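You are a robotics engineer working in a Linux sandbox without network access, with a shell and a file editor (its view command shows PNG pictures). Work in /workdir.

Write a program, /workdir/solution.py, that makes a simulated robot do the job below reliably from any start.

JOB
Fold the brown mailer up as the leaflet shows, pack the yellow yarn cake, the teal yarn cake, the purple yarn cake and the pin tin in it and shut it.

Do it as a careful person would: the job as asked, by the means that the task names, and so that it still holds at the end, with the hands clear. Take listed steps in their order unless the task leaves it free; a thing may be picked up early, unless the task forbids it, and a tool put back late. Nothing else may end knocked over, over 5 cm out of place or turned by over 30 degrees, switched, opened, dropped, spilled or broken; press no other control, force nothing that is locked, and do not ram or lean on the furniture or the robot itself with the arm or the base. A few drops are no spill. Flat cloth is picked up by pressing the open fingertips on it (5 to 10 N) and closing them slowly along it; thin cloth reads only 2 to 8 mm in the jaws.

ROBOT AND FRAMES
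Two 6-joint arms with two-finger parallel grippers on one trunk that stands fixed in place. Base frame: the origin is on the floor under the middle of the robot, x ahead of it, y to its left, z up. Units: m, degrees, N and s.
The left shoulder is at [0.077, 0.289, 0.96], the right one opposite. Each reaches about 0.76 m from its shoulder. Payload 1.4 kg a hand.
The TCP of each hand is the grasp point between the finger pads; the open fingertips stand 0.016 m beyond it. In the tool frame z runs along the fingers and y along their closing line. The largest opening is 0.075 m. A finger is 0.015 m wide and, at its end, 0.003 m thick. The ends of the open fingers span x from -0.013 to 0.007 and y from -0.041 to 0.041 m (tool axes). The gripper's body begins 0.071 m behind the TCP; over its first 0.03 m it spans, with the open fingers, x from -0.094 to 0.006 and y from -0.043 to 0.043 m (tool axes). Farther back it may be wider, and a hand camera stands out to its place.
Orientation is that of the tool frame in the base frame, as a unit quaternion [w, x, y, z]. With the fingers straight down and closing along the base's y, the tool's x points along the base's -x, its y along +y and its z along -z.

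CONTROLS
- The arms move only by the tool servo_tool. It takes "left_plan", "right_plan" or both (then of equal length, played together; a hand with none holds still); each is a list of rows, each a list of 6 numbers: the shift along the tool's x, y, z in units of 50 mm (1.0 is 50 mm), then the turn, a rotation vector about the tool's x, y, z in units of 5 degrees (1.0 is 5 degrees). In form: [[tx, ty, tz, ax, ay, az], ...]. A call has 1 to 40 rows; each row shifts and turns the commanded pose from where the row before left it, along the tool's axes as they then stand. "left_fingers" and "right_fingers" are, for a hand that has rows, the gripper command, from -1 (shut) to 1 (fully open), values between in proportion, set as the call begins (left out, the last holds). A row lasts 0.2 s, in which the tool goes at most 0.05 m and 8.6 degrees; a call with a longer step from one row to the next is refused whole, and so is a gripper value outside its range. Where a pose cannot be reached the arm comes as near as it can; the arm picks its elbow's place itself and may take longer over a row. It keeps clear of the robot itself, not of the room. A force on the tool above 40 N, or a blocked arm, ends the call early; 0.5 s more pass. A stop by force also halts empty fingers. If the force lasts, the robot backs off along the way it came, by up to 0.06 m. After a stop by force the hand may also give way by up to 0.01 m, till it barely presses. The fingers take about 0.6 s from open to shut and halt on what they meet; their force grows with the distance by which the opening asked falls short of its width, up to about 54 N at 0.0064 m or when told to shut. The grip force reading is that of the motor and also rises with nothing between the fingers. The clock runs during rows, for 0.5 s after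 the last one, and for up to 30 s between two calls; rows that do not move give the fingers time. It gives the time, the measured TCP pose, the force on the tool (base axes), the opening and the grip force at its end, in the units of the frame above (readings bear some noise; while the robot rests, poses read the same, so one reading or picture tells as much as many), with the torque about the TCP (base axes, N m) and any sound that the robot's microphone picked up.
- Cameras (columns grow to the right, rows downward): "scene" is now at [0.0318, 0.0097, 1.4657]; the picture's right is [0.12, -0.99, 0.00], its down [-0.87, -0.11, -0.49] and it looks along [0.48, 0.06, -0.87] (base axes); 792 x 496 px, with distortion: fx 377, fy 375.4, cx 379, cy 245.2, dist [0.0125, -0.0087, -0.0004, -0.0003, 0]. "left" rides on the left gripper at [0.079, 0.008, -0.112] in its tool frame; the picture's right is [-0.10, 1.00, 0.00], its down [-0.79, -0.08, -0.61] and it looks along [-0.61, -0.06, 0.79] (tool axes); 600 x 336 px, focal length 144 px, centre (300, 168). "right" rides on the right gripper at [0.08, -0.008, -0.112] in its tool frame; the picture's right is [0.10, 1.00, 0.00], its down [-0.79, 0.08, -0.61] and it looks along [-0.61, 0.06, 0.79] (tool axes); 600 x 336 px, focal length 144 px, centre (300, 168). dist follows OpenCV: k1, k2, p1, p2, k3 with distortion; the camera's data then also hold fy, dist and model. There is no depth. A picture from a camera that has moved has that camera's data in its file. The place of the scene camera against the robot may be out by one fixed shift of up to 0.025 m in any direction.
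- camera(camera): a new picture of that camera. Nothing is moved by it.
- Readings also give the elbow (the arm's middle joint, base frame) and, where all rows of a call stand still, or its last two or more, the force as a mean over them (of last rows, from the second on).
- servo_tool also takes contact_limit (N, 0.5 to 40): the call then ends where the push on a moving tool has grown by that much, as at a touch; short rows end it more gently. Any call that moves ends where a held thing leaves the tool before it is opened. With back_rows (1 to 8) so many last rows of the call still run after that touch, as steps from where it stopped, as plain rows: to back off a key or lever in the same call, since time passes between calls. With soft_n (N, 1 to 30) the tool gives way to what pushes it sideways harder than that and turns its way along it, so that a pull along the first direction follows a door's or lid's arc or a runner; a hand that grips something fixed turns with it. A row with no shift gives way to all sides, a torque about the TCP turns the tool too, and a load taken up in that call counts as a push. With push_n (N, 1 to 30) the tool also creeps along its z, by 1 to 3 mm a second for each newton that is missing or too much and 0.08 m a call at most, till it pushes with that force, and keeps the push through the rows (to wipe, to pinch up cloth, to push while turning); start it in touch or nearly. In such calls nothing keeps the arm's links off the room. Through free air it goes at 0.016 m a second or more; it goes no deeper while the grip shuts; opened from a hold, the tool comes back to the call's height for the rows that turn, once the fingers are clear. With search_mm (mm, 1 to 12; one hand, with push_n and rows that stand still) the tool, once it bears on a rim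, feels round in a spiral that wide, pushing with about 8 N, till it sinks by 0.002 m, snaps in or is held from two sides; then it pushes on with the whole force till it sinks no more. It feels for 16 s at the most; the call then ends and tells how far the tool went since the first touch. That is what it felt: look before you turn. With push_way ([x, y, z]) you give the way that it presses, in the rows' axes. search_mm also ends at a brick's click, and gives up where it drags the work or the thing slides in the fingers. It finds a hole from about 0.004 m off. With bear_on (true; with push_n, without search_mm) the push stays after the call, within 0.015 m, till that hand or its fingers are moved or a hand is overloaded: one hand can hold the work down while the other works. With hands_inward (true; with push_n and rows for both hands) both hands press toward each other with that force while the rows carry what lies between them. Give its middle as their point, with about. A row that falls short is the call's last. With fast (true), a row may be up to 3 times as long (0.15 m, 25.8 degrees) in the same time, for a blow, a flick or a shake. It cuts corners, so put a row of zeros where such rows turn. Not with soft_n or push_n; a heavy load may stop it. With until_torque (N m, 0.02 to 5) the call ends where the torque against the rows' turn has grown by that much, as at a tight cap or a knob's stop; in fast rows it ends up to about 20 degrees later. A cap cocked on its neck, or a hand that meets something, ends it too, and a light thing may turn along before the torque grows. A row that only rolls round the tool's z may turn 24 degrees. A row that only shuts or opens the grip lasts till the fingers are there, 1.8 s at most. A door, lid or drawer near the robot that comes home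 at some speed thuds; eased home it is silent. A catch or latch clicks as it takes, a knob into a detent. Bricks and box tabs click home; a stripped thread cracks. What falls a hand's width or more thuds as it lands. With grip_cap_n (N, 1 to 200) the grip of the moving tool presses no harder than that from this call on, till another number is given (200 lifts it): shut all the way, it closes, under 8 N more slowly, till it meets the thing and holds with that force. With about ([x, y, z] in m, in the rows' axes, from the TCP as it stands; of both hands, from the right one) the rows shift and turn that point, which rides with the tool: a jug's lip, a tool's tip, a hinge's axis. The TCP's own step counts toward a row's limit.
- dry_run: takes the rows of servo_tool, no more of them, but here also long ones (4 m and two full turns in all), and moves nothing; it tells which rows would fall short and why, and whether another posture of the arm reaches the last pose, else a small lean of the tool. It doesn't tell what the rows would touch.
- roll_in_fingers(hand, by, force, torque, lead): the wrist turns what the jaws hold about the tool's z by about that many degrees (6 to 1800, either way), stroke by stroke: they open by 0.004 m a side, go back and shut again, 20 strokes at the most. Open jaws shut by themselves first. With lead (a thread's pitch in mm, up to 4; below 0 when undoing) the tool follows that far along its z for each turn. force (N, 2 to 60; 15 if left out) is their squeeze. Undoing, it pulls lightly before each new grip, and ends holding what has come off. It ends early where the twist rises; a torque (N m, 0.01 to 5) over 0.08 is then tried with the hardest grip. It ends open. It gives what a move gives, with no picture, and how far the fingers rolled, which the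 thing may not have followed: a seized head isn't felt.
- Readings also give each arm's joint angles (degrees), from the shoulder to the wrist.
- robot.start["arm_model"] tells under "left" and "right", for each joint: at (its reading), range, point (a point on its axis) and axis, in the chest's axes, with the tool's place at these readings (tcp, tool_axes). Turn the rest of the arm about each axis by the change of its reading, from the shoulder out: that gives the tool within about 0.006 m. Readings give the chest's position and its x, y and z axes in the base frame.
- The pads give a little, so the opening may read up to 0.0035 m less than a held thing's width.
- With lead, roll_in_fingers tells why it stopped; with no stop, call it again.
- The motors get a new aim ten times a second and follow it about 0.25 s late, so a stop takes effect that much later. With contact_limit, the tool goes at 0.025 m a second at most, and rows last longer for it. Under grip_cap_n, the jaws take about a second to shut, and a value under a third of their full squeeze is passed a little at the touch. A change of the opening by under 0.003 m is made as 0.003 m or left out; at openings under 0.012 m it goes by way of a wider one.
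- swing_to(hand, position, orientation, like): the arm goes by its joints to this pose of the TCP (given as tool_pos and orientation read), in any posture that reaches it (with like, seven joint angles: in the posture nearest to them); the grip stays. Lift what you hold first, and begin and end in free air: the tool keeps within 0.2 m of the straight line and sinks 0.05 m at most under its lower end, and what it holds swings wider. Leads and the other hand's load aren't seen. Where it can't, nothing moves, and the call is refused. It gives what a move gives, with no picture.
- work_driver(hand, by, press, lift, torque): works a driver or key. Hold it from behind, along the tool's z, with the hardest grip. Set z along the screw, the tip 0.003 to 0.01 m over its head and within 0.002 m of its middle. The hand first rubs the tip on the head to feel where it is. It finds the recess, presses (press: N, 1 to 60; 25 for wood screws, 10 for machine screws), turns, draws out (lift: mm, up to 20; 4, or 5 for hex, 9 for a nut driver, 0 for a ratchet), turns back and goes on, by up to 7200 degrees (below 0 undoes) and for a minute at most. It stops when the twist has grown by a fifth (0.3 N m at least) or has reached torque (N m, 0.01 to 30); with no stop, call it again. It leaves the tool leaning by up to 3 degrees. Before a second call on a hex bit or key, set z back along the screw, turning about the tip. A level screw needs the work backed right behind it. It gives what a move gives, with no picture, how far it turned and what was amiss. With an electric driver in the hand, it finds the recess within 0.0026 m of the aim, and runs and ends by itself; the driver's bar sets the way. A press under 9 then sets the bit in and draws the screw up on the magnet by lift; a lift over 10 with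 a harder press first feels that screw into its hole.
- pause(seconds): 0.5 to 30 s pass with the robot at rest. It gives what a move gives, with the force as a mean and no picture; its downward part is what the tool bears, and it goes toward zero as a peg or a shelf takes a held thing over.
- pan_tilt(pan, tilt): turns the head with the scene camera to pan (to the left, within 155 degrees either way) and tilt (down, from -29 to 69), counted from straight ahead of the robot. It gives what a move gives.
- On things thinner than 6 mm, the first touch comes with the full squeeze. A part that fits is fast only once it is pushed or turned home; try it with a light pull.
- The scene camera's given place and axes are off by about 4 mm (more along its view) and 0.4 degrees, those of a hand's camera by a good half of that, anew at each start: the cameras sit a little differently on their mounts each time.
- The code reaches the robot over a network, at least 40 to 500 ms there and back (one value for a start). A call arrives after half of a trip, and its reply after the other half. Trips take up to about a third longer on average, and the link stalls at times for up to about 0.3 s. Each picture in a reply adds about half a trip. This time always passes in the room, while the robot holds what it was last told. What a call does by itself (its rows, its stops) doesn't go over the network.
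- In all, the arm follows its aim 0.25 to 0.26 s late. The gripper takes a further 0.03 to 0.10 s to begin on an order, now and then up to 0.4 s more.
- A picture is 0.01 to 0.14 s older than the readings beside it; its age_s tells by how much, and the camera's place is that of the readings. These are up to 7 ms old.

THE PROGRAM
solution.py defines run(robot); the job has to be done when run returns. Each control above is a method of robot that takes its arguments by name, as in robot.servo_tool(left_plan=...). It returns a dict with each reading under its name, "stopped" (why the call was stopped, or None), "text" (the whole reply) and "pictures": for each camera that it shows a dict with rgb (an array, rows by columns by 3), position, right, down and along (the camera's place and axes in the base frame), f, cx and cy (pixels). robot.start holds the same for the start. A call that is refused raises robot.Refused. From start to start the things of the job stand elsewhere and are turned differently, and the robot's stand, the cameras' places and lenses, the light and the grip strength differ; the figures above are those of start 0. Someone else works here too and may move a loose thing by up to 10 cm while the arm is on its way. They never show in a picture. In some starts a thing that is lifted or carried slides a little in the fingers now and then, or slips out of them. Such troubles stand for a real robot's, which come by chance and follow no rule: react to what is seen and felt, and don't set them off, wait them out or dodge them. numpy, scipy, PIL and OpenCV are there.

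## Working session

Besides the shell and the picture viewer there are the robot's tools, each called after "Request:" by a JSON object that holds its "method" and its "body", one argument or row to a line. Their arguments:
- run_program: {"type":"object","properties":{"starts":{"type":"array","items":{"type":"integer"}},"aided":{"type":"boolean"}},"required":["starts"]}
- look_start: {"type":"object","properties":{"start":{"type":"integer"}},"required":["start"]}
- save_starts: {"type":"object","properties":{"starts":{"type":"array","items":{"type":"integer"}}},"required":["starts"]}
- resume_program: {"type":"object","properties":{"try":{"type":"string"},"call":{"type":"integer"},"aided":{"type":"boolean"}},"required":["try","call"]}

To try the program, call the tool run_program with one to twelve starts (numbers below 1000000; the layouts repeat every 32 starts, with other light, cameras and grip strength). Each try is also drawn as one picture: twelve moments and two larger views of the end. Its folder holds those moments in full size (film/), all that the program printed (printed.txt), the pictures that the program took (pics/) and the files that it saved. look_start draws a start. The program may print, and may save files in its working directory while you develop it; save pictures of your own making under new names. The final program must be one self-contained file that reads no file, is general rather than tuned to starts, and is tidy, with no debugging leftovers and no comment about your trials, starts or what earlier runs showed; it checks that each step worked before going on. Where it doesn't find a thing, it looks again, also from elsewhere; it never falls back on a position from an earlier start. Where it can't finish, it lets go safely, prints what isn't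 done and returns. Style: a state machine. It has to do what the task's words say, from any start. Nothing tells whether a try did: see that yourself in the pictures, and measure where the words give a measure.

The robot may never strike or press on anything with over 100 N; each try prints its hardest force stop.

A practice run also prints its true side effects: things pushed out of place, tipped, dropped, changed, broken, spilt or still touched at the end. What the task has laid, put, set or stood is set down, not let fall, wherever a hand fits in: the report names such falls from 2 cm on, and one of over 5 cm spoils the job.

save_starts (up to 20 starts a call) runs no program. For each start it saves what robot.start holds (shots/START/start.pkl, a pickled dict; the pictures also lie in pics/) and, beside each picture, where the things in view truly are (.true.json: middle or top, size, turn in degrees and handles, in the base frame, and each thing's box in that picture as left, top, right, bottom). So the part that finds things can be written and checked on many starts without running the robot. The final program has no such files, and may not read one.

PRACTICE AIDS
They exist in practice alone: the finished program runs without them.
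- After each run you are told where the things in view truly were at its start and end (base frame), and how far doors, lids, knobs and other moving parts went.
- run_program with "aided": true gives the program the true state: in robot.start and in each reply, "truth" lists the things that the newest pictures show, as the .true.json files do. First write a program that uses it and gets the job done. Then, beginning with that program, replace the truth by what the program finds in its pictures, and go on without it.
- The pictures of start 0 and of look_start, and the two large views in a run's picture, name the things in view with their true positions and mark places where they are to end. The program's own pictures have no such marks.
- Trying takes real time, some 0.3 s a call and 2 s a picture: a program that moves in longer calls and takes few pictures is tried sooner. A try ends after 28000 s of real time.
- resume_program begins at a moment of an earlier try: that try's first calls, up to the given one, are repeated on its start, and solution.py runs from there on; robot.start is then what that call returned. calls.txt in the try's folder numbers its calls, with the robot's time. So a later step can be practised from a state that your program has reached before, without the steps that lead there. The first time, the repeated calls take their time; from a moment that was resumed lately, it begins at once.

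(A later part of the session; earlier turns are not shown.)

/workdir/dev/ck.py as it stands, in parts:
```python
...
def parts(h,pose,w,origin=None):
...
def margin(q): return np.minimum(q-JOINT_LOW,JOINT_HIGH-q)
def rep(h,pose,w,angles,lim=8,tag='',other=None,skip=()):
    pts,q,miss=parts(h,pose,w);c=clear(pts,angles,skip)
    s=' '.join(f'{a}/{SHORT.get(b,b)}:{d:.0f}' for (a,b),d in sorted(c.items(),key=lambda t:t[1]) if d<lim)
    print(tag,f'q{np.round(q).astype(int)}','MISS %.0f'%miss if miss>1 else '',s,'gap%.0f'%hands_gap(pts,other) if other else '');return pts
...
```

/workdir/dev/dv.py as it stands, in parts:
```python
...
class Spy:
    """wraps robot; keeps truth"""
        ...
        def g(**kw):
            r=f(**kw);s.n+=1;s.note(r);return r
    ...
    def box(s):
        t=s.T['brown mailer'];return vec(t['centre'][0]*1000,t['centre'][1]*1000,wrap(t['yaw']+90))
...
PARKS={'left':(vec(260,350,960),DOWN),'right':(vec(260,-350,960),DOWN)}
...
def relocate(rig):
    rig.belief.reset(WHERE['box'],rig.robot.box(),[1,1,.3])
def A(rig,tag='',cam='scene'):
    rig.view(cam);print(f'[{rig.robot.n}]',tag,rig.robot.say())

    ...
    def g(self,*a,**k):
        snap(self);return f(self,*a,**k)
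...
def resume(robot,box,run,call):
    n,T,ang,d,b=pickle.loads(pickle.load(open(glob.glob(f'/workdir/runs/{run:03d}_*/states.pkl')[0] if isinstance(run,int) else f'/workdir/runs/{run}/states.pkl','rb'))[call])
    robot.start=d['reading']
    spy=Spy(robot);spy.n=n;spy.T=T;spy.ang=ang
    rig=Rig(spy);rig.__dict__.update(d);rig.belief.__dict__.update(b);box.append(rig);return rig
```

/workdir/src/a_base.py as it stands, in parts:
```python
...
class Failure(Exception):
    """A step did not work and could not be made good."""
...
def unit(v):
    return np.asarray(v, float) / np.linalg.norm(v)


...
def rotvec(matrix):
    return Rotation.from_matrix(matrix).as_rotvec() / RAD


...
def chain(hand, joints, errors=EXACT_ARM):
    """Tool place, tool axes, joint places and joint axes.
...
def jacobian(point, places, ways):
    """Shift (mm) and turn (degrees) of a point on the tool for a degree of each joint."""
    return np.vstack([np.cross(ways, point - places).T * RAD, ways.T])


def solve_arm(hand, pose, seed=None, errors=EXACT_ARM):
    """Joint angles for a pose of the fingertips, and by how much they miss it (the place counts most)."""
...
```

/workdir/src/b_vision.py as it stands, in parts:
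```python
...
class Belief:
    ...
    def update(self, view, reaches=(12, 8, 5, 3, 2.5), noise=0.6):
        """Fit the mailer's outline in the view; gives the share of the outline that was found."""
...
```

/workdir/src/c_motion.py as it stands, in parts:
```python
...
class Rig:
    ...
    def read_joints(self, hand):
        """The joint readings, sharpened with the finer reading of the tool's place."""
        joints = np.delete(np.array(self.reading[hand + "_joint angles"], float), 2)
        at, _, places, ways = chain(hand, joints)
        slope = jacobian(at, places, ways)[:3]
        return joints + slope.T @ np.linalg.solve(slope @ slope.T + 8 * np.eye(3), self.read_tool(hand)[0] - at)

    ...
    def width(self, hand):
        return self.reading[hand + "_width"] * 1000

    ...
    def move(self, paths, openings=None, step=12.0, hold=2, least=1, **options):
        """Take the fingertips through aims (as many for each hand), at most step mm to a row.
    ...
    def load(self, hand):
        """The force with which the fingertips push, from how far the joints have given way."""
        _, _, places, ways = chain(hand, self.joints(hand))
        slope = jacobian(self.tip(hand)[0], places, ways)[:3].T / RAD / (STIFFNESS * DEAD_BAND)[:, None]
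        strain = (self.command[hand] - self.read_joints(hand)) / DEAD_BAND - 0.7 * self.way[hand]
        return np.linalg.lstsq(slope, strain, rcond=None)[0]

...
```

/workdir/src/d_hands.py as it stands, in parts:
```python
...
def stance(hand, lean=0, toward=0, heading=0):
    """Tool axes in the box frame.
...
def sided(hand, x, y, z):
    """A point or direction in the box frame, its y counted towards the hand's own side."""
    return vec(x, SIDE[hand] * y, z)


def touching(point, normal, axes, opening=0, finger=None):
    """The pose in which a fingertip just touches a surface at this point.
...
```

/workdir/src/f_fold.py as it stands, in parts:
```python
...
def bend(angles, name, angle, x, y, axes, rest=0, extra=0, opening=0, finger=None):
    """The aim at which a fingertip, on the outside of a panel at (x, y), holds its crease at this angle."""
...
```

Request:
{"method": "resume_program", "body": {
  "try": "runs/039_start12",
  "call": 175,
  "aided": true
}}

```text
start 12: the program ran to its end; ended at 435 s after 34 calls; force stops 0; side effects: none; picture: runs/040_start12/film.png
truly, at the start (base frame, m): brown mailer middle [0.384, -0.015, 0.721], turned -78.0 degrees; yellow yarn cake middle [0.503, -0.303, 0.734], turned 29.0 degrees; brown mailer inside top [0.388, -0.015, 0.723], turned -78.0 degrees; teal yarn cake middle [0.309, -0.266, 0.734], turned -35.0 degrees; purple yarn cake middle [0.41, 0.251, 0.734], turned -152.0 degrees; pin tin middle [0.492, 0.182, 0.73], turned 15.0 degrees; brown mailer right front ear middle [0.33, -0.147, 0.721], turned to -0.0 degrees (shut 90.0, open 0.0); brown mailer right wall top middle [0.415, -0.167, 0.721], turned to 0.0 degrees (shut 90.0, open 0.0); brown mailer right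 inner wall middle [0.421, -0.196, 0.721], turned to 0.0 degrees (shut 90.0, open 0.0); brown mailer right outer wall middle [0.409, -0.138, 0.721], turned to -0.0 degrees (shut 90.0, open 0.0); brown mailer right back ear middle [0.485, -0.116, 0.721], turned to 0.0 degrees (shut 90.0, open 0.0); brown mailer front wall middle [0.305, -0.031, 0.721], turned to 0.0 degrees (shut 90.0, open 0.0); brown mailer back wall middle [0.463, 0.001, 0.721], turned to -0.0 degrees (shut 90.0, open 0.0); brown mailer right lid wing middle [0.562, -0.087, 0.721], turned to 0.0 degrees (shut 90.0, open 0.0); brown mailer lid middle [0.54, 0.016, 0.721], turned to -0.0 degrees (shut 90.0, open 0.0); brown mailer left front ear middle [0.283, 0.085, 0.721], turned to -0.0 degrees (shut 90.0, open 0.0)
truly, at the end (base frame, m): brown mailer middle [0.41, -0.019, 0.721], turned -82.0 degrees; yellow yarn cake middle [0.47, -0.289, 0.734], turned 30.0 degrees; brown mailer inside top [0.414, -0.018, 0.723], turned -82.0 degrees; teal yarn cake middle [0.284, -0.328, 0.734], turned -35.0 degrees; purple yarn cake middle [0.301, 0.33, 0.734], turned -152.0 degrees; pin tin middle [0.401, 0.39, 0.73], turned 14.0 degrees; brown mailer left inner wall middle [0.384, 0.162, 0.73], turned to 13.9 degrees (shut 90.0, open 0.0); brown mailer right front ear middle [0.349, -0.147, 0.727], turned to -0.0 degrees (shut 90.0, open 0.0); brown mailer right inner wall middle [0.436, -0.2, 0.729], turned to 15.3 degrees (shut 90.0, open 0.0); brown mailer right wall top middle [0.432, -0.172, 0.722], turned to -0.5 degrees (shut 90.0, open 0.0); brown mailer left wall top middle [0.388, 0.134, 0.722], turned to 0.8 degrees (shut 90.0, open 0.0); brown mailer left lid wing middle [0.469, 0.097, 0.826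], turned to 0.0 degrees (shut 90.0, open 0.0); brown mailer right lid wing middle [0.493, -0.113, 0.827], turned to 17.5 degrees (shut 90.0, open 0.0); brown mailer left front ear middle [0.315, 0.087, 0.727], turned to 0.0 degrees (shut 90.0, open 0.0); brown mailer right outer wall middle [0.428, -0.143, 0.722], turned to 0.3 degrees (shut 90.0, open 0.0); brown mailer left outer wall middle [0.392, 0.105, 0.722], turned to 0.9 degrees (shut 90.0, open 0.0)
truly, parts that move: brown mailer right front ear turns from 90 (shut) to 0 (open) degrees: -0 at the start, -0 to -0 on the way, -0 at the end; brown mailer right wall top turns from 90 (shut) to 0 (open) degrees: 0 at the start, -0.5 to 0.4 on the way, -0.5 at the end; brown mailer right inner wall turns from 90 (shut) to 0 (open) degrees: 0 at the start, 0 to 38.9 on the way, 15.3 at the end; brown mailer right outer wall turns from 90 (shut) to 0 (open) degrees: -0 at the start, -0 to 0.3 on the way, 0.3 at the end; brown mailer right back ear turns from 90 (shut) to 0 (open) degrees: 0 at the start, -10 to 0.1 on the way, -0.8 at the end; brown mailer front wall turns from 90 (shut) to 0 (open) degrees: 0 at the start, 0 to 32.5 on the way, 12.6 at the end; brown mailer back wall turns from 90 (shut) to 0 (open) degrees: -0 at the start, -0.1 to 139.5 on the way, 79.1 at the end; brown mailer right lid wing turns from 90 (shut) to 0 (open) degrees: 0 at the start, 0 to 39 on the way, 17.5 at the end
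 r[-113.5  -66.1   33.1] d[-3. -4. -4.] L[0.1 0.4 1.1] w24.1 |      10.9 [398. -18.   2.]
 r[-106.8  -66.9    6.3] d[-4. -5. -2.] L[ 3.2 -0.2 -4.6] w24.1 |      10.9 [398. -18.   2.]
 r[-105.1  -67.5    5.6] d[-17.  -5.  -2.] L[ 10.2  -1.4 -13. ] w24.1 |      10.9 [398. -18.   2.]
 r[-90.2 -67.4  11.9] d[-5. -5. -3.] L[ 1.7 -0.2 -0.4] w24.1 |      14.0 [399. -18.   2.]
 r[-86.9 -67.6  20.9] d[-4. -6. -3.] L[ 1.  -0.3  0.8] w24.1 |      24.0 [399. -18.   2.]
 r[-82.2 -70.2  31.2] d[-7. -8. -5.] L[ 3.1 -0.2 -0.6] w24.1 |      30.8 [401. -19.   4.]
 r[-75.1 -73.4  37.1] d[-12. -11.  -9.] L[3.2 0.5 1.8] w24.1 |      32.5 [405. -19.   6.]
 r[-36.2 -56.9  54.4] d[9. 5. 3.] L[ 1.1 -0.6 -0.2] w24.1 |      12.6 [410. -19.   8.]
 r[-19.1 -61.   49.5] d[7. 1. 1.] L[ 1.8 -0.1 -1.9] w24.1 |      12.6 [410. -19.   8.]
 r[-12.  -63.6  29.7] d[-2. -2. -8.] L[ 1.3 -0.4 -1.8] w24.1 |      12.6 [410. -19.   8.]
 r[ -6.4 -61.6  32.2] d[ 4.  0. -5.] L[ 1.4 -0.1 -1.6] w24.1 |      12.6 [410. -19.   8.]
  lag -6.5 [ 1.4 -0.1 -1.6]
 r[-12.8 -57.2  51.2] d[10.  5.  5.] L[ 0.  -0.5 -0.3] w24.1 |      12.6 [410. -19.   8.]
 r[-39.1 -61.1  50.7] d[-2.  1. -0.] L[-0.4 -0.4 -0.2] w24.1 |      12.6 [410. -19.   8.]
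 r[-62.  -65.1  46.3] d[-4. -3. -2.] L[0.2 0.1 0.2] w24.1 |      12.6 [410. -19.   8.]
END call 209
```

```bash
cd /workdir; python3 dev/mont.py -1 4 1.5 200,90,440,240 right:0:8
```

```text
/workdir/runs/040_start12 (1440, 450) 8
```

View /workdir/dev/m.png

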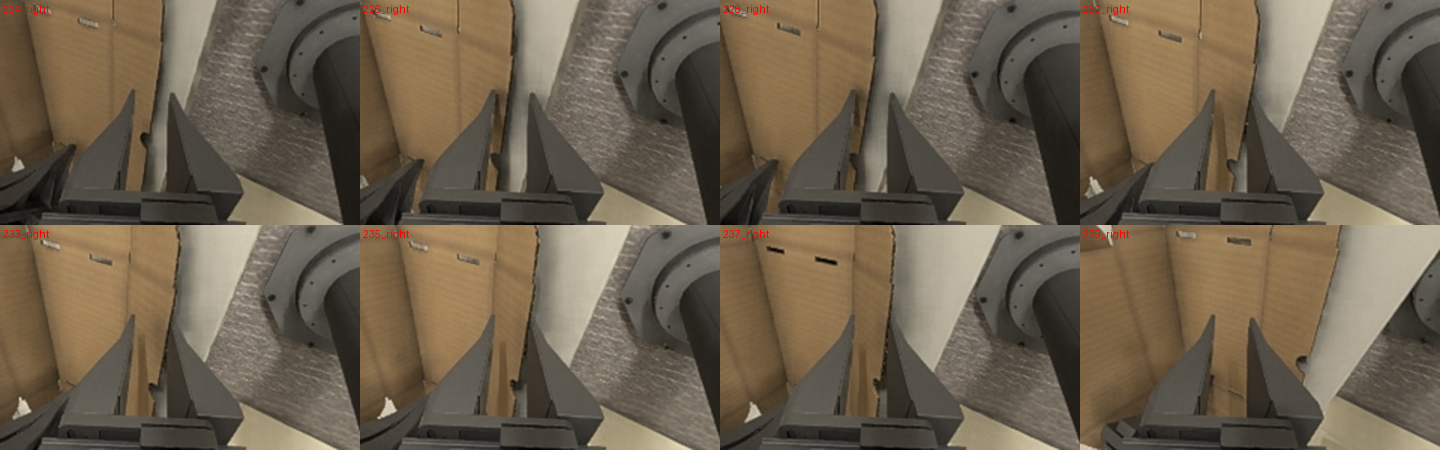

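```bash
cd /workdir; cat > /tmp/c.py <<'EOF'
exec(open('/workdir/dev/ck.py').read())
ORIGIN=vec(390,-22,720)
base={'back':78,'right inner':15,'left inner':15,'right wing':15}
hand,o='right','left'
oth=rep(o,touching(sided(o,18,35,3),UP,stance(o,44,90,90)),0,{**base,'front':140},20,'hold')
for st in((30,0,90),(36,35,90),(40,45,90)):
  sc=stance(hand,*st)
  for a in(20,45,90,140):
    rep(hand,bend({}, "front", a, -54 - 43, SIDE[hand]*62, sc,opening=24, finger=-vec(1,0,0))[:2],24,{**base,'front':a},20,f'{st} front {a}',oth,skip=(('tip','front'),))
EOF
python3 /tmp/c.py
cat > solution.py <<'EOF'
exec(open('/workdir/dev/dv.py').read())
_w=work
def work(rig,hand,aims,*a,**k):
    r=_w(rig,hand,aims,*a,**k);o,F=rig.belief.box();p,R=rig.tip(hand);g=rig.goal[hand]
    print(f"  d{F.T@(p-g[0])} r{F.T@rotvec(R@g[1].T)} L{F.T@rig.load(hand)} w{rig.width(hand):.1f}");return r
@dev
def run(robot,box):
    rig=resume(robot,box,34,113)
    hand='right'
    print(pry(rig, hand, sided(hand, -54, 55, 0), vec(-1, 0, 0), 52.5, stance(hand, 12, 90, 90), 30));A(rig);relocate(rig)
    print(pry(rig, hand, sided(hand, 0, 158.1, 0), sided(hand, 0, 1, 0), 50.4, stance(hand)));A(rig)
EOF
```

```text
hold q[ 29  44 110   1  53 -53]  body/back:0 body/lid:0 body/Lw:0 tip/floor:0 body/Lbe:6 wrist/tuck:11 fing/floor:12 wrist/lid:13 cam/Li:13 wrist/Lw:13 fing/front:16 body/front:18 body/Lfe:20 
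(30, 0, 90) front 20 q[ 59  31 133   0 115 -35]  fing/front:7 gap50
(30, 0, 90) front 45 q[ 58  28 132   3 115 -36]  fing/front:6 gap41
(30, 0, 90) front 90 q[ 53  27 127   6 114 -41]  fing/front:10 gap11
(30, 0, 90) front 140 q[ 49  33 123   4 112 -45]  fing/front:16 gap3
(36, 35, 90) front 20 q[ 52  24 152 -30 100 -41]  fing/front:3 gap61
(36, 35, 90) front 45 q[ 50  20 150 -25  99 -43]  fing/front:3 gap57
(36, 35, 90) front 90 q[ 45  18 145 -19  96 -47]  fing/front:8 gap44
(36, 35, 90) front 140 q[ 41  25 139 -20  93 -50]  fing/front:15 gap23
(40, 45, 90) front 20 q[ 47  25 157 -41  91 -43]  fing/front:1 fing/Rfe:19 gap68
(40, 45, 90) front 45 q[ 46  19 155 -34  90 -44]  fing/front:2 fing/Rfe:19 gap67
(40, 45, 90) front 90 q[ 41  17 150 -27  87 -48]  fing/front:7 gap56
(40, 45, 90) front 140 q[ 37  24 144 -27  85 -51]  fing/front:14 gap37
```

Request:
{"method": "resume_program", "body": {
  "try": "runs/034_start12",
  "call": 113,
  "aided": true
}}

```text
start 12: the program ran to its end; ended at 255 s after 18 calls; force stops 0; side effects: none; picture: runs/041_start12/film.png
truly, at the start (base frame, m): brown mailer middle [0.384, -0.015, 0.721], turned -78.0 degrees; yellow yarn cake middle [0.503, -0.303, 0.734], turned 29.0 degrees; brown mailer inside top [0.388, -0.015, 0.723], turned -78.0 degrees; teal yarn cake middle [0.309, -0.266, 0.734], turned -35.0 degrees; purple yarn cake middle [0.41, 0.251, 0.734], turned -152.0 degrees; pin tin middle [0.492, 0.182, 0.73], turned 15.0 degrees; brown mailer right front ear middle [0.33, -0.147, 0.721], turned to -0.0 degrees (shut 90.0, open 0.0); brown mailer right wall top middle [0.415, -0.167, 0.721], turned to 0.0 degrees (shut 90.0, open 0.0); brown mailer right inner wall middle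 [0.421, -0.196, 0.721], turned to 0.0 degrees (shut 90.0, open 0.0); brown mailer right outer wall middle [0.409, -0.138, 0.721], turned to -0.0 degrees (shut 90.0, open 0.0); brown mailer right back ear middle [0.485, -0.116, 0.721], turned to 0.0 degrees (shut 90.0, open 0.0); brown mailer front wall middle [0.305, -0.031, 0.721], turned to 0.0 degrees (shut 90.0, open 0.0); brown mailer back wall middle [0.463, 0.001, 0.721], turned to -0.0 degrees (shut 90.0, open 0.0); brown mailer right lid wing middle [0.562, -0.087, 0.721], turned to 0.0 degrees (shut 90.0, open 0.0); brown mailer lid middle [0.54, 0.016, 0.721], turned to -0.0 degrees (shut 90.0, open 0.0); brown mailer left front ear middle [0.283, 0.085, 0.721], turned to -0.0 degrees (shut 90.0, open 0.0)
truly, at the end (base frame, m): brown mailer middle [0.402, -0.021, 0.722], turned -87.0 degrees; yellow yarn cake middle [0.47, -0.289, 0.734], turned 30.0 degrees; brown mailer inside top [0.406, -0.021, 0.723], turned -87.0 degrees; teal yarn cake middle [0.284, -0.328, 0.734], turned -35.0 degrees; purple yarn cake middle [0.301, 0.33, 0.734], turned -152.0 degrees; pin tin middle [0.401, 0.39, 0.73], turned 14.0 degrees; brown mailer right inner wall middle [0.41, -0.205, 0.727], turned to 12.4 degrees (shut 90.0, open 0.0); brown mailer right wall top middle [0.409, -0.176, 0.722], turned to 0.2 degrees (shut 90.0, open 0.0); brown mailer right outer wall middle [0.408, -0.146, 0.722], turned to -0.0 degrees (shut 90.0, open 0.0); brown mailer right back ear middle [0.486, -0.136, 0.722], turned to 0.0 degrees (shut 90.0, open 0.0); brown mailer right front ear middle [0.329, -0.143, 0.726], turned to 0.0 degrees (shut 90.0, open 0.0); brown mailer right lid wing middle [0.567, -0.12, 0.722], turned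 to 0.0 degrees (shut 90.0, open 0.0); brown mailer back wall middle [0.483, -0.018, 0.722], turned to 0.0 degrees (shut 90.0, open 0.0); brown mailer front wall middle [0.322, -0.025, 0.726], turned to 10.0 degrees (shut 90.0, open 0.0); brown mailer lid middle [0.561, -0.014, 0.722], turned to -0.0 degrees (shut 90.0, open 0.0); brown mailer tuck flap middle [0.636, -0.011, 0.722], turned to 0.0 degrees (shut 90.0, open 0.0)
truly, parts that move: brown mailer right front ear turns from 90 (shut) to 0 (open) degrees: -0 at the start, -0 to -0 on the way, 0 at the end; brown mailer right wall top turns from 90 (shut) to 0 (open) degrees: 0 at the start, 0 to 6.6 on the way, 0.2 at the end; brown mailer right inner wall turns from 90 (shut) to 0 (open) degrees: 0 at the start, -0.2 to 33.9 on the way, 12.4 at the end; brown mailer right outer wall turns from 90 (shut) to 0 (open) degrees: -0 at the start, -0.1 to -0 on the way, -0 at the end; brown mailer right back ear turns from 90 (shut) to 0 (open) degrees: 0 at the start, 0 to 0 on the way, 0 at the end; brown mailer front wall turns from 90 (shut) to 0 (open) degrees: 0 at the start, 0 to 33.4 on the way, 10 at the end; brown mailer back wall turns from 90 (shut) to 0 (open) degrees: -0 at the start, -0 to -0 on the way, 0 at the end; brown mailer right lid wing turns from 90 (shut) to 0 (open) degrees: 0 at the start, 0 to 0 on the way, 0 at the end
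  d[-3.8 -0.6 -3.8] r[-0.4  0.9  0.1] L[0.2 0.1 0.9] w72.4
  d[-3.2  0.  -2.9] r[-0.2  0.6  0.3] L[ 0.5 -0.2 -1.3] w72.4
  d[-5.5 -2.  -2.5] r[-0.7  1.   0.4] L[ 0.9  0.1 -6.7] w72.4
  d[-2.7 -1.7 -2. ] r[-0.4  0.5  0.1] L[ 0.3 -0.1 -4.2] w59.5
  d[-5.9 -2.5 -4.6] r[-0.5  1.1  0.3] L[ -1.1  -0.2 -17.6] w59.5
  d[-8.4 -2.3 -3.3] r[-0.3  1.8 -0.3] L[ -0.5  -0.4 -15.2] w51.1
  d[-5.5 -1.7 -6.5] r[-0.9  1.   0.3] L[ -0.3  -0.  -12.9] w46.5
  d[2.3 3.4 0.9] r[ 0.4 -0.3 -0.3] L[ 0.2 -0.3  0.5] w50.8
46.5
[122]  box[402. -21.   3.] z2 t0 front:10
  d[-2.5 -0.8 -2.2] r[-0.5  0.8  0.4] L[ 0.5  0.  -0.1] w71.7
  d[-1.6  0.6 -1.2] r[0.1 0.6 0. ] L[ 0.1  0.1 -2. ] w71.7
  d[-2.6 -0.9 -2.1] r[-0.4  0.7 -0. ] L[ 0.2 -0.  -5.5] w71.7
  d[-2.5 -1.3 -2. ] r[-0.4  0.5 -0.1] L[ 0.2  0.2 -4.5] w58.1
  d[-3.1 -2.3 -4.4] r[-0.7  0.6 -0.1] L[ -0.1  -1.  -18.2] w57.7
  d[-2.7 -3.1 -3.6] r[-0.8  0.5  0. ] L[  0.1  -0.6 -16. ] w56.0
  d[-2.5  0.1 -7. ] r[ 0.2  0.6 -0.1] L[  0.6  -0.4 -13.1] w51.8
  d[ 2.4 -0.3  1. ] r[ 0.1 -0.7  0.4] L[-0.3  0.7  1.8] w56.0
51.8
[131]  box[402. -21.   3.] z2 t0 front:10 Ri:12
END call 131
```

```bash
cd /workdir; cat > /tmp/e.py <<'EOF'
exec(open('/workdir/dev/dv.py').read())
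class R: pass
rows=[]
for f in sorted(glob.glob('/workdir/runs/*/states.pkl')):
    S=pickle.load(open(f,'rb'));prev={}
    for n in sorted(S):
        _,T,ang,d,b=pickle.loads(S[n]);rig=Rig.__new__(Rig);rig.__dict__.update(d)
        for h in HANDS:
            c=rig.command[h]
            if h in prev and np.abs(c-prev[h]).max()>.01 and not np.abs(rig.push[h]).max() and rig.goal[h] is not None and rig.goal[h][0][2]>735:
                q=rig.read_joints(h);rows.append((h=='left',*q,*(c-q),*rig.way[h],*(c-prev[h]),chain(h,q)[0][0]))
            prev[h]=c
D=np.unique(np.round(np.array(rows),3),axis=0);print(len(D))
for h in(0,1):
  for j in range(6):
    s=''
    for w in(1,-1):
        m=(D[:,0]==h)&(D[:,13+j]==w)&(np.abs(D[:,7+j])<3)
        if m.sum(): s+=f' w{w:+d} n{m.sum()} '+str(np.round(np.percentile(D[m,7+j],[10,50,90]),2).tolist())
    print(h,j,s)
m=(D[:,0]==0)&(np.abs(D[:,14])==1)
for r in D[m][np.argsort(D[m,8])][::2]: print(np.round(r[1:7]),r[8].round(2),r[14],r[20].round(1),end=' | ')
EOF
python3 /tmp/e.py
```

```text
140
0 0  w+1 n48 [0.11, 0.32, 1.28] w-1 n34 [-0.76, -0.47, -0.12]
0 1  w+1 n37 [0.46, 1.06, 1.64] w-1 n53 [-2.12, -1.52, -0.43]
0 2  w+1 n33 [0.29, 0.93, 1.34] w-1 n63 [-1.66, -0.86, -0.19]
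0 3  w+1 n46 [0.03, 0.93, 2.11] w-1 n43 [-1.59, -1.04, -0.55]
0 4  w+1 n53 [0.06, 0.72, 1.09] w-1 n34 [-1.26, -0.93, -0.55]
0 5  w+1 n51 [0.7, 0.97, 1.29] w-1 n43 [-1.19, -0.82, -0.19]
1 0  w+1 n18 [-0.09, 0.06, 0.18] w-1 n20 [-0.68, -0.43, 0.0]
1 1  w+1 n21 [0.0, 0.65, 0.97] w-1 n20 [-2.19, -1.35, 0.0]
1 2  w+1 n4 [0.0, 0.34, 1.14] w-1 n37 [-1.49, -0.9, -0.15]
1 3  w+1 n25 [0.34, 1.31, 1.9] w-1 n18 [-1.08, -0.65, 0.0]
1 4  w+1 n17 [0.0, 0.67, 1.02] w-1 n23 [-1.42, -1.02, -0.71]
1 5  w+1 n14 [0.0, 0.61, 0.94] w-1 n27 [-1.12, -0.84, -0.54]
[ 32.  76.  35.  61. 130.  24.] -2.9 -1.0 -12.4 | [ 3. 56. 85. 16. 42. 21.] -2.62 -1.0 -7.7 | [  8.  49. 101.  17.  37.  17.] -2.15 -1.0 -3.2 | [  7.  48. 110. -29.  39.  41.] -2.08 -1.0 -17.4 | [ 13.  38. 106.  34.  86.  16.] -2.05 -1.0 -37.3 | [ 7. 55. 88. 22. 39. 15.] -2.0 -1.0 -9.2 | [ 32.  78.  29.  63. 130.  21.] -1.89 -1.0 -13.1 | [ 29.  52.  83.  61. 119.  36.] -1.82 -1.0 -11.1 | [ 37.  56.  74.  72.  73. -56.] -1.7 -1.0 -11.1 | [ 32.  52.  80.  67.  63. -59.] -1.62 -1.0 -11.1 | [21. 37. 98. 43. 88. 25.] -1.57 -1.0 -9.4 | [ 56.  25. 131.   3. 112. -36.] -1.54 -1.0 -9.3 | [ 55.  25. 131.   3. 111. -38.] -1.54 -1.0 -9.6 | [ 2. 64. 82.  3. 32. 37.] -1.52 -1.0 -3.5 | [20. 42. 88. 46. 88. 23.] -1.5 -1.0 -11.5 | [ 14.   7. 151. -21.  59. -83.] -1.44 -1.0 -24.3 | [  7.  49. 100.  11.  39.  16.] -1.34 -1.0 -5.7 | [ 52.  26. 128.   3. 110. -41.] -1.26 -1.0 -2.4 | [ 57.  12. 129.  18. 113. -35.] -1.25 -1.0 -13.2 | [ 59.  11. 128.  20. 113. -33.] -1.09 -1.0 -13.2 | [ 28.  53.  79.  61. 120.  32.] -1.03 -1.0 -11.2 | [ -8.  -4. 112.  69.  89.  -5.] -0.99 -1.0 -62.3 | [ 57.  11. 129.  18. 112. -36.] -0.89 -1.0 -13.2 | [ 32.  74.  38.  60. 130.  24.] -0.69 -1.0 -12.4 | [ -8.  -4. 113.  69.  89.  -5.] -0.29 -1.0 -56.2 | [ 24.  28. 113.  25.  61.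 -61.] 0.0 -1.0 1.9 | [ 20.  -5. 156.  -2.  81.  24.] 0.0 -1.0 0.1 | [ 18.  30. 149. -40.  61. -80.] 0.2 1.0 2.6 | [ 60.  25. 136.   2. 111. -34.] 0.38 1.0 29.5 | [ 60.  26. 137.   1. 111. -33.] 0.56 1.0 3.4 | [ 63.  24. 137.   2. 114. -29.] 0.72 1.0 29.8 | [ 63.  24. 137.   2. 114. -29.] 0.77 1.0 29.8 | [ 41.  28. 121.  20.  80. -48.] 0.82 1.0 33.8 | [ -8.  -2. 114.  68.  90.  -5.] 0.82 1.0 -6.9 | [ 48.  34. 112.  31.  90. -39.] 0.87 1.0 43.2 | [ -8.  -2. 113.  68.  88.  -5.] 0.92 1.0 -11.9 | [ 65.  24. 137.   3. 115. -27.] 1.14 1.0 29.7 | [-3. 62. 85.  8. 29. 29.] 1.23 1.0 5.1 | [-4. 63. 71. 28. 28. 22.] 1.27 1.0 69.1 | [-2. 64. 80. 12. 29. 28.] 1.38 1.0 3.0 | [-4. 60. 83. 15. 38. 17.] 1.4 1.0 -11.5 | [-5. 64. 69. 52. 37. -6.] 1.47 1.0 12.6 | [19. 54. 75. 25. 94. 20.] 1.59 1.0 5.8 | [19. 52. 80. 23. 95. 22.] 1.65 1.0 1.8 | [-1. 67. 73. 17. 29. 27.] 1.7 1.0 4.4 | [  7.  47. 106.   2.  37.  18.] 3.5 1.0 4.1 | 
```

```bash
cd /workdir; cat > solution.py <<'EOF'
exec(open('/workdir/dev/ck.py').read())
@dev
def run(robot,box):
    rig=Rig(Spy(robot));box.append(rig);rs=np.random.RandomState(3);out=[]
    for h in HANDS:
        p,R=PARKS[h];q=np.roll(Rotation.from_matrix(R).as_quat(),1)
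        rig.reading=rig.robot.swing_to(hand=h,position=list(p/1000),orientation=list(q));rig.command[h]=solve_arm(h,(p+R@TIP,R),rig.read_joints(h))[0]
    def rec(kind,before):
        for h in HANDS: out.append((h,kind,rig.read_joints(h),rig.command[h].copy(),rig.way[h].copy(),before[h]))
    def go(kind,poses,**k):
        before={h:rig.read_joints(h) for h in HANDS}
        if not rig.move(poses,**k): raise Failure('x')
        rec(kind,before)
    try:
      for i in range(22):
        while True:
            p=vec(rs.uniform(310,490),rs.uniform(130,220),rs.uniform(810,840));st=(rs.uniform(0,50),rs.uniform(30,110),rs.uniform(-20,90))
            P={h:(sided(h,*p),stance(h,*st)) for h in HANDS}
            pts,q,m=parts('left',P['left'],0,np.zeros(3));B=np.concatenate([pts[k] for k in('cam','body','wrist')])
            if m<.5 and margin(q).min()>14 and B[:,0].min()>215 and B[:,1].min()>55 and B[:,0].max()<520 and B[:,2].min()>790: break
        go(0,P,step=30)
        for k in(1,2):
            d=unit(rs.randn(3))*22
            P={h:(P[h][0]+sided(h,*d),P[h][1]) for h in HANDS};go(k,P,step=8)
    except Failure as e: print(e)
    pickle.dump(out,open('fric.pkl','wb'));print(len(out))
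EOF
```

```text
(no output)
```

Request:
{"method": "run_program", "body": {
  "starts": [12,4,7,22],
  "aided": true
}}

```text
start 12: the program ran to its end; ended at 151 s after 68 calls; force stops 0; side effects: none; picture: runs/042_start12/film.png
truly, at the start (base frame, m): brown mailer middle [0.384, -0.015, 0.721], turned -78.0 degrees; yellow yarn cake middle [0.503, -0.303, 0.734], turned 29.0 degrees; brown mailer inside top [0.388, -0.015, 0.723], turned -78.0 degrees; teal yarn cake middle [0.309, -0.266, 0.734], turned -35.0 degrees; purple yarn cake middle [0.41, 0.251, 0.734], turned -152.0 degrees; pin tin middle [0.492, 0.182, 0.73], turned 15.0 degrees; brown mailer right front ear middle [0.33, -0.147, 0.721], turned to -0.0 degrees (shut 90.0, open 0.0); brown mailer right wall top middle [0.415, -0.167, 0.721], turned to 0.0 degrees (shut 90.0, open 0.0); brown mailer right inner wall middle [0.421, -0.196, 0.721], turned to 0.0 degrees (shut 90.0, open 0.0); brown mailer right outer wall middle [0.409, -0.138, 0.721], turned to -0.0 degrees (shut 90.0, open 0.0); brown mailer right back ear middle [0.485, -0.116, 0.721], turned to 0.0 degrees (shut 90.0, open 0.0); brown mailer front wall middle [0.305, -0.031, 0.721], turned to 0.0 degrees (shut 90.0, open 0.0); brown mailer back wall middle [0.463, 0.001, 0.721], turned to -0.0 degrees (shut 90.0, open 0.0); brown mailer right lid wing middle [0.562, -0.087, 0.721], turned to 0.0 degrees (shut 90.0, open 0.0); brown mailer lid middle [0.54, 0.016, 0.721], turned to -0.0 degrees (shut 90.0, open 0.0); brown mailer left front ear middle [0.283, 0.085, 0.721], turned to -0.0 degrees (shut 90.0, open 0.0)
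truly, at the end (base frame, m): brown mailer middle [0.384, -0.015, 0.721], turned -78.0 degrees; yellow yarn cake middle [0.503, -0.303, 0.734], turned 29.0 degrees; brown mailer inside top [0.388, -0.015, 0.723], turned -78.0 degrees; teal yarn cake middle [0.309, -0.266, 0.734], turned -35.0 degrees; purple yarn cake middle [0.41, 0.251, 0.734], turned -152.0 degrees; pin tin middle [0.492, 0.182, 0.73], turned 15.0 degrees; brown mailer right front ear middle [0.33, -0.147, 0.721], turned to -0.0 degrees (shut 90.0, open 0.0); brown mailer left inner wall middle [0.347, 0.165, 0.721], turned to 0.0 degrees (shut 90.0, open 0.0); brown mailer left wall top middle [0.353, 0.136, 0.721], turned to 0.0 degrees (shut 90.0, open 0.0); brown mailer left outer wall middle [0.359, 0.107, 0.721], turned to -0.0 degrees (shut 90.0, open 0.0); brown mailer left front ear middle [0.283, 0.085, 0.721], turned to -0.0 degrees (shut 90.0, open 0.0); brown mailer right wall top middle [0.415, -0.167, 0.721], turned to 0.0 degrees (shut 90.0, open 0.0); brown mailer right outer wall middle [0.409, -0.138, 0.721], turned to -0.0 degrees (shut 90.0, open 0.0); brown mailer right inner wall middle [0.421, -0.196, 0.721], turned to 0.0 degrees (shut 90.0, open 0.0); brown mailer left back ear middle [0.438, 0.117, 0.721], turned to 0.0 degrees (shut 90.0, open 0.0); brown mailer front wall middle [0.305, -0.031, 0.721], turned to 0.0 degrees (shut 90.0, open 0.0)
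truly, parts that move: brown mailer right front ear turns from 90 (shut) to 0 (open) degrees: -0 at the start, -0 to -0 on the way, -0 at the end; brown mailer right wall top turns from 90 (shut) to 0 (open) degrees: 0 at the start, 0 to 0 on the way, 0 at the end; brown mailer right inner wall turns from 90 (shut) to 0 (open) degrees: 0 at the start, 0 to 0 on the way, 0 at the end; brown mailer right outer wall turns from 90 (shut) to 0 (open) degrees: -0 at the start, -0 to -0 on the way, -0 at the end; brown mailer right back ear turns from 90 (shut) to 0 (open) degrees: 0 at the start, 0 to 0 on the way, 0 at the end; brown mailer front wall turns from 90 (shut) to 0 (open) degrees: 0 at the start, 0 to 0 on the way, 0 at the end; brown mailer back wall turns from 90 (shut) to 0 (open) degrees: -0 at the start, -0 to -0 on the way, -0 at the end; brown mailer right lid wing turns from 90 (shut) to 0 (open) degrees: 0 at the start, 0 to 0 on the way, 0 at the end
132
END call 68

start 4: the program ran to its end; ended at 152 s after 68 calls; force stops 0; side effects: none; picture: runs/042_start4/film.png
truly, at the start (base frame, m): brown mailer middle [0.39, -0.033, 0.721], turned -108.0 degrees; yellow yarn cake middle [0.432, -0.349, 0.734], turned 40.0 degrees; brown mailer inside top [0.394, -0.034, 0.723], turned -108.0 degrees; teal yarn cake middle [0.359, -0.402, 0.734], turned 159.0 degrees; purple yarn cake middle [0.341, 0.209, 0.734], turned 115.0 degrees; pin tin middle [0.526, 0.126, 0.73], turned -38.0 degrees; brown mailer right inner wall middle [0.331, -0.208, 0.721], turned to 0.0 degrees (shut 90.0, open 0.0); brown mailer right wall top middle [0.341, -0.18, 0.721], turned to 0.0 degrees (shut 90.0, open 0.0); brown mailer right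 outer wall middle [0.35, -0.151, 0.721], turned to -0.0 degrees (shut 90.0, open 0.0); brown mailer front wall middle [0.314, -0.007, 0.721], turned to 0.0 degrees (shut 90.0, open 0.0); brown mailer right back ear middle [0.427, -0.17, 0.721], turned to 0.0 degrees (shut 90.0, open 0.0); brown mailer left front ear middle [0.352, 0.104, 0.721], turned to -0.0 degrees (shut 90.0, open 0.0); brown mailer right front ear middle [0.277, -0.12, 0.721], turned to -0.0 degrees (shut 90.0, open 0.0); brown mailer left outer wall middle [0.429, 0.086, 0.721], turned to -0.0 degrees (shut 90.0, open 0.0); brown mailer right lid wing middle [0.508, -0.185, 0.721], turned to 0.0 degrees (shut 90.0, open 0.0); brown mailer left wall top middle [0.439, 0.114, 0.721], turned to 0.0 degrees (shut 90.0, open 0.0)
truly, at the end (base frame, m): brown mailer middle [0.39, -0.033, 0.721], turned -108.0 degrees; yellow yarn cake middle [0.432, -0.349, 0.734], turned 40.0 degrees; brown mailer inside top [0.394, -0.034, 0.723], turned -108.0 degrees; teal yarn cake middle [0.359, -0.402, 0.734], turned 159.0 degrees; purple yarn cake middle [0.341, 0.209, 0.734], turned 115.0 degrees; pin tin middle [0.526, 0.126, 0.73], turned -38.0 degrees; brown mailer right wall top middle [0.341, -0.18, 0.721], turned to 0.0 degrees (shut 90.0, open 0.0); brown mailer right inner wall middle [0.331, -0.208, 0.721], turned to 0.0 degrees (shut 90.0, open 0.0); brown mailer right outer wall middle [0.35, -0.151, 0.721], turned to -0.0 degrees (shut 90.0, open 0.0); brown mailer right front ear middle [0.277, -0.12, 0.721], turned to -0.0 degrees (shut 90.0, open 0.0); brown mailer left front ear middle [0.352, 0.104, 0.721], turned to -0.0 degrees (shut 90.0, open 0.0); brown mailer right back ear middle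 [0.427, -0.17, 0.721], turned to 0.0 degrees (shut 90.0, open 0.0); brown mailer left inner wall middle [0.448, 0.142, 0.721], turned to 0.0 degrees (shut 90.0, open 0.0); brown mailer left wall top middle [0.439, 0.114, 0.721], turned to 0.0 degrees (shut 90.0, open 0.0); brown mailer left outer wall middle [0.429, 0.086, 0.721], turned to -0.0 degrees (shut 90.0, open 0.0); brown mailer front wall middle [0.314, -0.007, 0.721], turned to 0.0 degrees (shut 90.0, open 0.0)
truly, parts that move: brown mailer right inner wall turns from 90 (shut) to 0 (open) degrees: 0 at the start, 0 to 0 on the way, 0 at the end; brown mailer right wall top turns from 90 (shut) to 0 (open) degrees: 0 at the start, 0 to 0 on the way, 0 at the end; brown mailer right outer wall turns from 90 (shut) to 0 (open) degrees: -0 at the start, -0 to -0 on the way, -0 at the end; brown mailer front wall turns from 90 (shut) to 0 (open) degrees: 0 at the start, 0 to 0 on the way, 0 at the end; brown mailer right back ear turns from 90 (shut) to 0 (open) degrees: 0 at the start, 0 to 0 on the way, 0 at the end; brown mailer left front ear turns from 90 (shut) to 0 (open) degrees: -0 at the start, -0 to -0 on the way, -0 at the end; brown mailer right front ear turns from 90 (shut) to 0 (open) degrees: -0 at the start, -0 to -0 on the way, -0 at the end; brown mailer left outer wall turns from 90 (shut) to 0 (open) degrees: -0 at the start, -0 to -0 on the way, -0 at the end
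132
END call 68

start 7: the program ran to its end; ended at 140 s after 68 calls; force stops 0; side effects: none; picture: runs/042_start7/film.png
truly, at the start (base frame, m): brown mailer middle [0.476, -0.074, 0.721], turned -90.0 degrees; yellow yarn cake middle [0.349, -0.329, 0.734], turned -144.0 degrees; brown mailer inside top [0.48, -0.074, 0.723], turned -90.0 degrees; teal yarn cake middle [0.609, -0.269, 0.734], turned 103.0 degrees; purple yarn cake middle [0.399, 0.268, 0.734], turned -127.0 degrees; pin tin middle [0.329, 0.351, 0.73], turned 127.0 degrees; brown mailer right front ear middle [0.397, -0.193, 0.721], turned to -0.0 degrees (shut 90.0, open 0.0); brown mailer right wall top middle [0.476, -0.229, 0.721], turned to 0.0 degrees (shut 90.0, open 0.0); brown mailer right outer wall middle [0.476, -0.199, 0.721], turned to -0.0 degrees (shut 90.0, open 0.0); brown mailer right inner wall middle [0.476, -0.258, 0.721], turned to 0.0 degrees (shut 90.0, open 0.0); brown mailer front wall middle [0.396, -0.074, 0.721], turned to 0.0 degrees (shut 90.0, open 0.0); brown mailer left front ear middle [0.397, 0.044, 0.721], turned to -0.0 degrees (shut 90.0, open 0.0); brown mailer right back ear middle [0.555, -0.193, 0.721], turned to 0.0 degrees (shut 90.0, open 0.0); brown mailer left inner wall middle [0.476, 0.11, 0.721], turned to 0.0 degrees (shut 90.0, open 0.0); brown mailer left wall top middle [0.476, 0.081, 0.721], turned to 0.0 degrees (shut 90.0, open 0.0); brown mailer left outer wall middle [0.476, 0.051, 0.721], turned to -0.0 degrees (shut 90.0, open 0.0)
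truly, at the end (base frame, m): brown mailer middle [0.476, -0.074, 0.721], turned -90.0 degrees; yellow yarn cake middle [0.349, -0.329, 0.734], turned -144.0 degrees; brown mailer inside top [0.48, -0.074, 0.723], turned -90.0 degrees; teal yarn cake middle [0.609, -0.269, 0.734], turned 103.0 degrees; purple yarn cake middle [0.399, 0.268, 0.734], turned -127.0 degrees; pin tin middle [0.329, 0.351, 0.73], turned 127.0 degrees; brown mailer right front ear middle [0.397, -0.193, 0.721], turned to -0.0 degrees (shut 90.0, open 0.0); brown mailer front wall middle [0.396, -0.074, 0.721], turned to 0.0 degrees (shut 90.0, open 0.0); brown mailer left front ear middle [0.397, 0.044, 0.721], turned to -0.0 degrees (shut 90.0, open 0.0); brown mailer right outer wall middle [0.476, -0.199, 0.721], turned to -0.0 degrees (shut 90.0, open 0.0); brown mailer right wall top middle [0.476, -0.229, 0.721], turned to 0.0 degrees (shut 90.0, open 0.0); brown mailer left inner wall middle [0.476, 0.11, 0.721], turned to 0.0 degrees (shut 90.0, open 0.0); brown mailer right inner wall middle [0.476, -0.258, 0.721], turned to 0.0 degrees (shut 90.0, open 0.0); brown mailer left wall top middle [0.476, 0.081, 0.721], turned to 0.0 degrees (shut 90.0, open 0.0); brown mailer left outer wall middle [0.476, 0.051, 0.721], turned to -0.0 degrees (shut 90.0, open 0.0); brown mailer right back ear middle [0.555, -0.193, 0.721], turned to 0.0 degrees (shut 90.0, open 0.0)
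truly, parts that move: brown mailer right front ear turns from 90 (shut) to 0 (open) degrees: -0 at the start, -0 to -0 on the way, -0 at the end; brown mailer right wall top turns from 90 (shut) to 0 (open) degrees: 0 at the start, 0 to 0 on the way, 0 at the end; brown mailer right outer wall turns from 90 (shut) to 0 (open) degrees: -0 at the start, -0 to -0 on the way, -0 at the end; brown mailer right inner wall turns from 90 (shut) to 0 (open) degrees: 0 at the start, 0 to 0 on the way, 0 at the end; brown mailer front wall turns from 90 (shut) to 0 (open) degrees: 0 at the start, 0 to 0 on the way, 0 at the end; brown mailer left front ear turns from 90 (shut) to 0 (open) degrees: -0 at the start, -0 to -0 on the way, -0 at the end; brown mailer right back ear turns from 90 (shut) to 0 (open) degrees: 0 at the start, 0 to 0 on the way, 0 at the end; brown mailer left inner wall turns from 90 (shut) to 0 (open) degrees: 0 at the start, 0 to 0 on the way, 0 at the end
132
END call 68

start 22: the program ran to its end; ended at 136 s after 68 calls; force stops 0; side effects: none; picture: runs/042_start22/film.png
truly, at the start (base frame, m): brown mailer middle [0.409, -0.106, 0.721], turned -71.0 degrees; yellow yarn cake middle [0.573, -0.306, 0.734], turned -164.0 degrees; brown mailer inside top [0.413, -0.105, 0.723], turned -71.0 degrees; teal yarn cake middle [0.331, -0.372, 0.734], turned 157.0 degrees; purple yarn cake middle [0.468, 0.158, 0.734], turned -18.0 degrees; pin tin middle [0.413, 0.346, 0.73], turned -143.0 degrees; brown mailer left front ear middle [0.296, -0.019, 0.721], turned to -0.0 degrees (shut 90.0, open 0.0); brown mailer left inner wall middle [0.35, 0.068, 0.721], turned to 0.0 degrees (shut 90.0, open 0.0); brown mailer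 left wall top middle [0.36, 0.041, 0.721], turned to 0.0 degrees (shut 90.0, open 0.0); brown mailer left outer wall middle [0.369, 0.012, 0.721], turned to -0.0 degrees (shut 90.0, open 0.0); brown mailer right front ear middle [0.373, -0.244, 0.721], turned to -0.0 degrees (shut 90.0, open 0.0); brown mailer right outer wall middle [0.45, -0.224, 0.721], turned to -0.0 degrees (shut 90.0, open 0.0); brown mailer front wall middle [0.333, -0.132, 0.721], turned to 0.0 degrees (shut 90.0, open 0.0); brown mailer right wall top middle [0.459, -0.253, 0.721], turned to 0.0 degrees (shut 90.0, open 0.0); brown mailer right inner wall middle [0.469, -0.28, 0.721], turned to 0.0 degrees (shut 90.0, open 0.0); brown mailer left back ear middle [0.446, 0.032, 0.721], turned to 0.0 degrees (shut 90.0, open 0.0)
truly, at the end (base frame, m): brown mailer middle [0.409, -0.106, 0.721], turned -71.0 degrees; yellow yarn cake middle [0.573, -0.306, 0.734], turned -164.0 degrees; brown mailer inside top [0.413, -0.105, 0.723], turned -71.0 degrees; teal yarn cake middle [0.331, -0.372, 0.734], turned 157.0 degrees; purple yarn cake middle [0.468, 0.158, 0.734], turned -18.0 degrees; pin tin middle [0.413, 0.346, 0.73], turned -143.0 degrees; brown mailer front wall middle [0.333, -0.132, 0.721], turned to 0.0 degrees (shut 90.0, open 0.0); brown mailer right front ear middle [0.373, -0.244, 0.721], turned to -0.0 degrees (shut 90.0, open 0.0); brown mailer left inner wall middle [0.35, 0.068, 0.721], turned to 0.0 degrees (shut 90.0, open 0.0); brown mailer right outer wall middle [0.45, -0.224, 0.721], turned to -0.0 degrees (shut 90.0, open 0.0); brown mailer left wall top middle [0.36, 0.041, 0.721], turned to 0.0 degrees (shut 90.0, open 0.0); brown mailer left front ear middle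 [0.296, -0.019, 0.721], turned to -0.0 degrees (shut 90.0, open 0.0); brown mailer right wall top middle [0.459, -0.253, 0.721], turned to 0.0 degrees (shut 90.0, open 0.0); brown mailer left outer wall middle [0.369, 0.012, 0.721], turned to -0.0 degrees (shut 90.0, open 0.0); brown mailer right inner wall middle [0.469, -0.28, 0.721], turned to 0.0 degrees (shut 90.0, open 0.0); brown mailer back wall middle [0.486, -0.08, 0.721], turned to -0.0 degrees (shut 90.0, open 0.0)
truly, parts that move: brown mailer left front ear turns from 90 (shut) to 0 (open) degrees: -0 at the start, -0 to -0 on the way, -0 at the end; brown mailer left inner wall turns from 90 (shut) to 0 (open) degrees: 0 at the start, 0 to 0 on the way, 0 at the end; brown mailer left wall top turns from 90 (shut) to 0 (open) degrees: 0 at the start, 0 to 0 on the way, 0 at the end; brown mailer left outer wall turns from 90 (shut) to 0 (open) degrees: -0 at the start, -0 to -0 on the way, -0 at the end; brown mailer right front ear turns from 90 (shut) to 0 (open) degrees: -0 at the start, -0 to -0 on the way, -0 at the end; brown mailer right outer wall turns from 90 (shut) to 0 (open) degrees: -0 at the start, -0 to -0 on the way, -0 at the end; brown mailer front wall turns from 90 (shut) to 0 (open) degrees: 0 at the start, 0 to 0 on the way, 0 at the end; brown mailer right wall top turns from 90 (shut) to 0 (open) degrees: 0 at the start, 0 to 0 on the way, 0 at the end
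132
END call 68
```

```bash
cd /workdir; cat > /tmp/e.py <<'EOF'
exec(open('/workdir/dev/dv.py').read())
np.set_printoptions(precision=2)
rows=[]
for k,f in enumerate(sorted(glob.glob('/workdir/runs/042_*/fric.pkl'))):
    for h,kind,q,c,w,b in pickle.load(open(f,'rb')):
        at,fr,pl,ws=chain(h,q)
        com=pl[5]+fr[:,2]*50
        g=jacobian(com,pl,ws)[2]/RAD
        g[1]=.6*g[1]+.4*jacobian((pl[2]+pl[3])/2,pl,ws)[2,1]/RAD
        rows.append((k*2+(h=='left'),kind,*q,*(c-q),*w,*(q-b),*g))
D=np.array(rows);np.save('/tmp/D.npy',D)
for j in range(6):
    e=D[:,8+j];w=D[:,14+j];g=D[:,26+j]/100;m=(np.abs(w)==1)&(np.abs(D[:,20+j])>.5)
    X=np.c_[w,w*np.abs(g),np.ones(len(w)),g]
    for name,mm in(('big',m&(D[:,1]==0)),('small',m&(D[:,1]>0))):
        b=np.linalg.lstsq(X[mm],e[mm],rcond=None)[0];r=e-X@b
        print(j,name,mm.sum(),'coef',b,'rms %.2f'%r[mm].std(),'old %.2f'%np.sqrt(np.mean((e-w*DEAD_BAND[j])[mm]**2)),'g',np.percentile(g,[5,95]))
    print('   per arm band',np.array([(r*w)[m&(D[:,0]==a)].mean() for a in range(8)]),'bias',np.array([r[m&(D[:,0]==a)].mean() for a in range(8)]))
    r2=r.copy()
    for a in range(8):
        s=m&(D[:,0]==a);b2=np.linalg.lstsq(X[s][:,[0,2]],r[s],rcond=None)[0];r2[s]-=X[s][:,[0,2]]@b2
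    print('   after per-arm rms %.2f'%r2[m&(D[:,1]>0)].std())
EOF
python3 /tmp/e.py
```

```text
0 big 176 coef [ 0.39  0.   -0.03  0.  ] rms 0.15 old 0.16 g [0. 0.]
0 small 311 coef [ 0.43  0.   -0.02  0.  ] rms 0.14 old 0.14 g [0. 0.]
   per arm band [ 0.06 -0.1  -0.01  0.06 -0.05 -0.04 -0.07  0.01] bias [ 0.03 -0.05 -0.06  0.09 -0.04 -0.04  0.05 -0.01]
   after per-arm rms 0.11
1 big 168 coef [0.2  0.4  0.82 0.32] rms 0.18 old 0.33 g [-3.4  -2.18]
1 small 312 coef [0.21 0.39 0.15 0.09] rms 0.18 old 0.30 g [-3.4  -2.18]
   per arm band [ 0.01  0.04  0.01 -0.09 -0.03  0.02 -0.01 -0.04] bias [-0.08 -0.1   0.13 -0.02 -0.06  0.1   0.06 -0.04]
   after per-arm rms 0.16
2 big 169 coef [ 1.59 -0.28 -1.46 -0.53] rms 0.26 old 0.36 g [-2.74 -2.  ]
2 small 336 coef [ 0.31  0.28 -0.61 -0.16] rms 0.25 old 0.37 g [-2.74 -2.  ]
   per arm band [ 0.05 -0.04 -0.01  0.04 -0.07  0.1  -0.07 -0.03] bias [ 0.11  0.03 -0.17  0.04  0.03 -0.13  0.05  0.03]
   after per-arm rms 0.23
3 big 172 coef [ 0.77  0.07 -0.07  0.13] rms 0.27 old 0.30 g [-0.65  0.05]
3 small 333 coef [ 0.73  0.3  -0.02  0.11] rms 0.27 old 0.29 g [-0.65  0.05]
   per arm band [ 0.15  0.1   0.08 -0.13 -0.11 -0.11 -0.05  0.04] bias [-0.07  0.03  0.1  -0.08  0.04  0.04 -0.12  0.01]
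   after per-arm rms 0.24
4 big 168 coef [ 0.7   0.37 -0.    0.62] rms 0.17 old 0.29 g [-0.58 -0.01]
4 small 108 coef [ 0.66  0.44 -0.04  0.24] rms 0.16 old 0.27 g [-0.58 -0.01]
   per arm band [-0.04  0.07  0.02 -0.06  0.13  0.07  0.17  0.03] bias [-0.03 -0.03 -0.09 -0.   -0.07 -0.07  0.05  0.02]
   after per-arm rms 0.15
5 big 176 coef [ 0.86 -0.   -0.01 -0.  ] rms 0.18 old 0.18 g [-0.  0.]
5 small 315 coef [0.73 0.   0.   0.  ] rms 0.19 old 0.22 g [-0.  0.]
   per arm band [ 0.19  0.02 -0.   -0.01  0.09  0.07  0.04 -0.02] bias [ 0.04  0.   -0.08  0.07 -0.03 -0.03  0.07 -0.03]
   after per-arm rms 0.18
```

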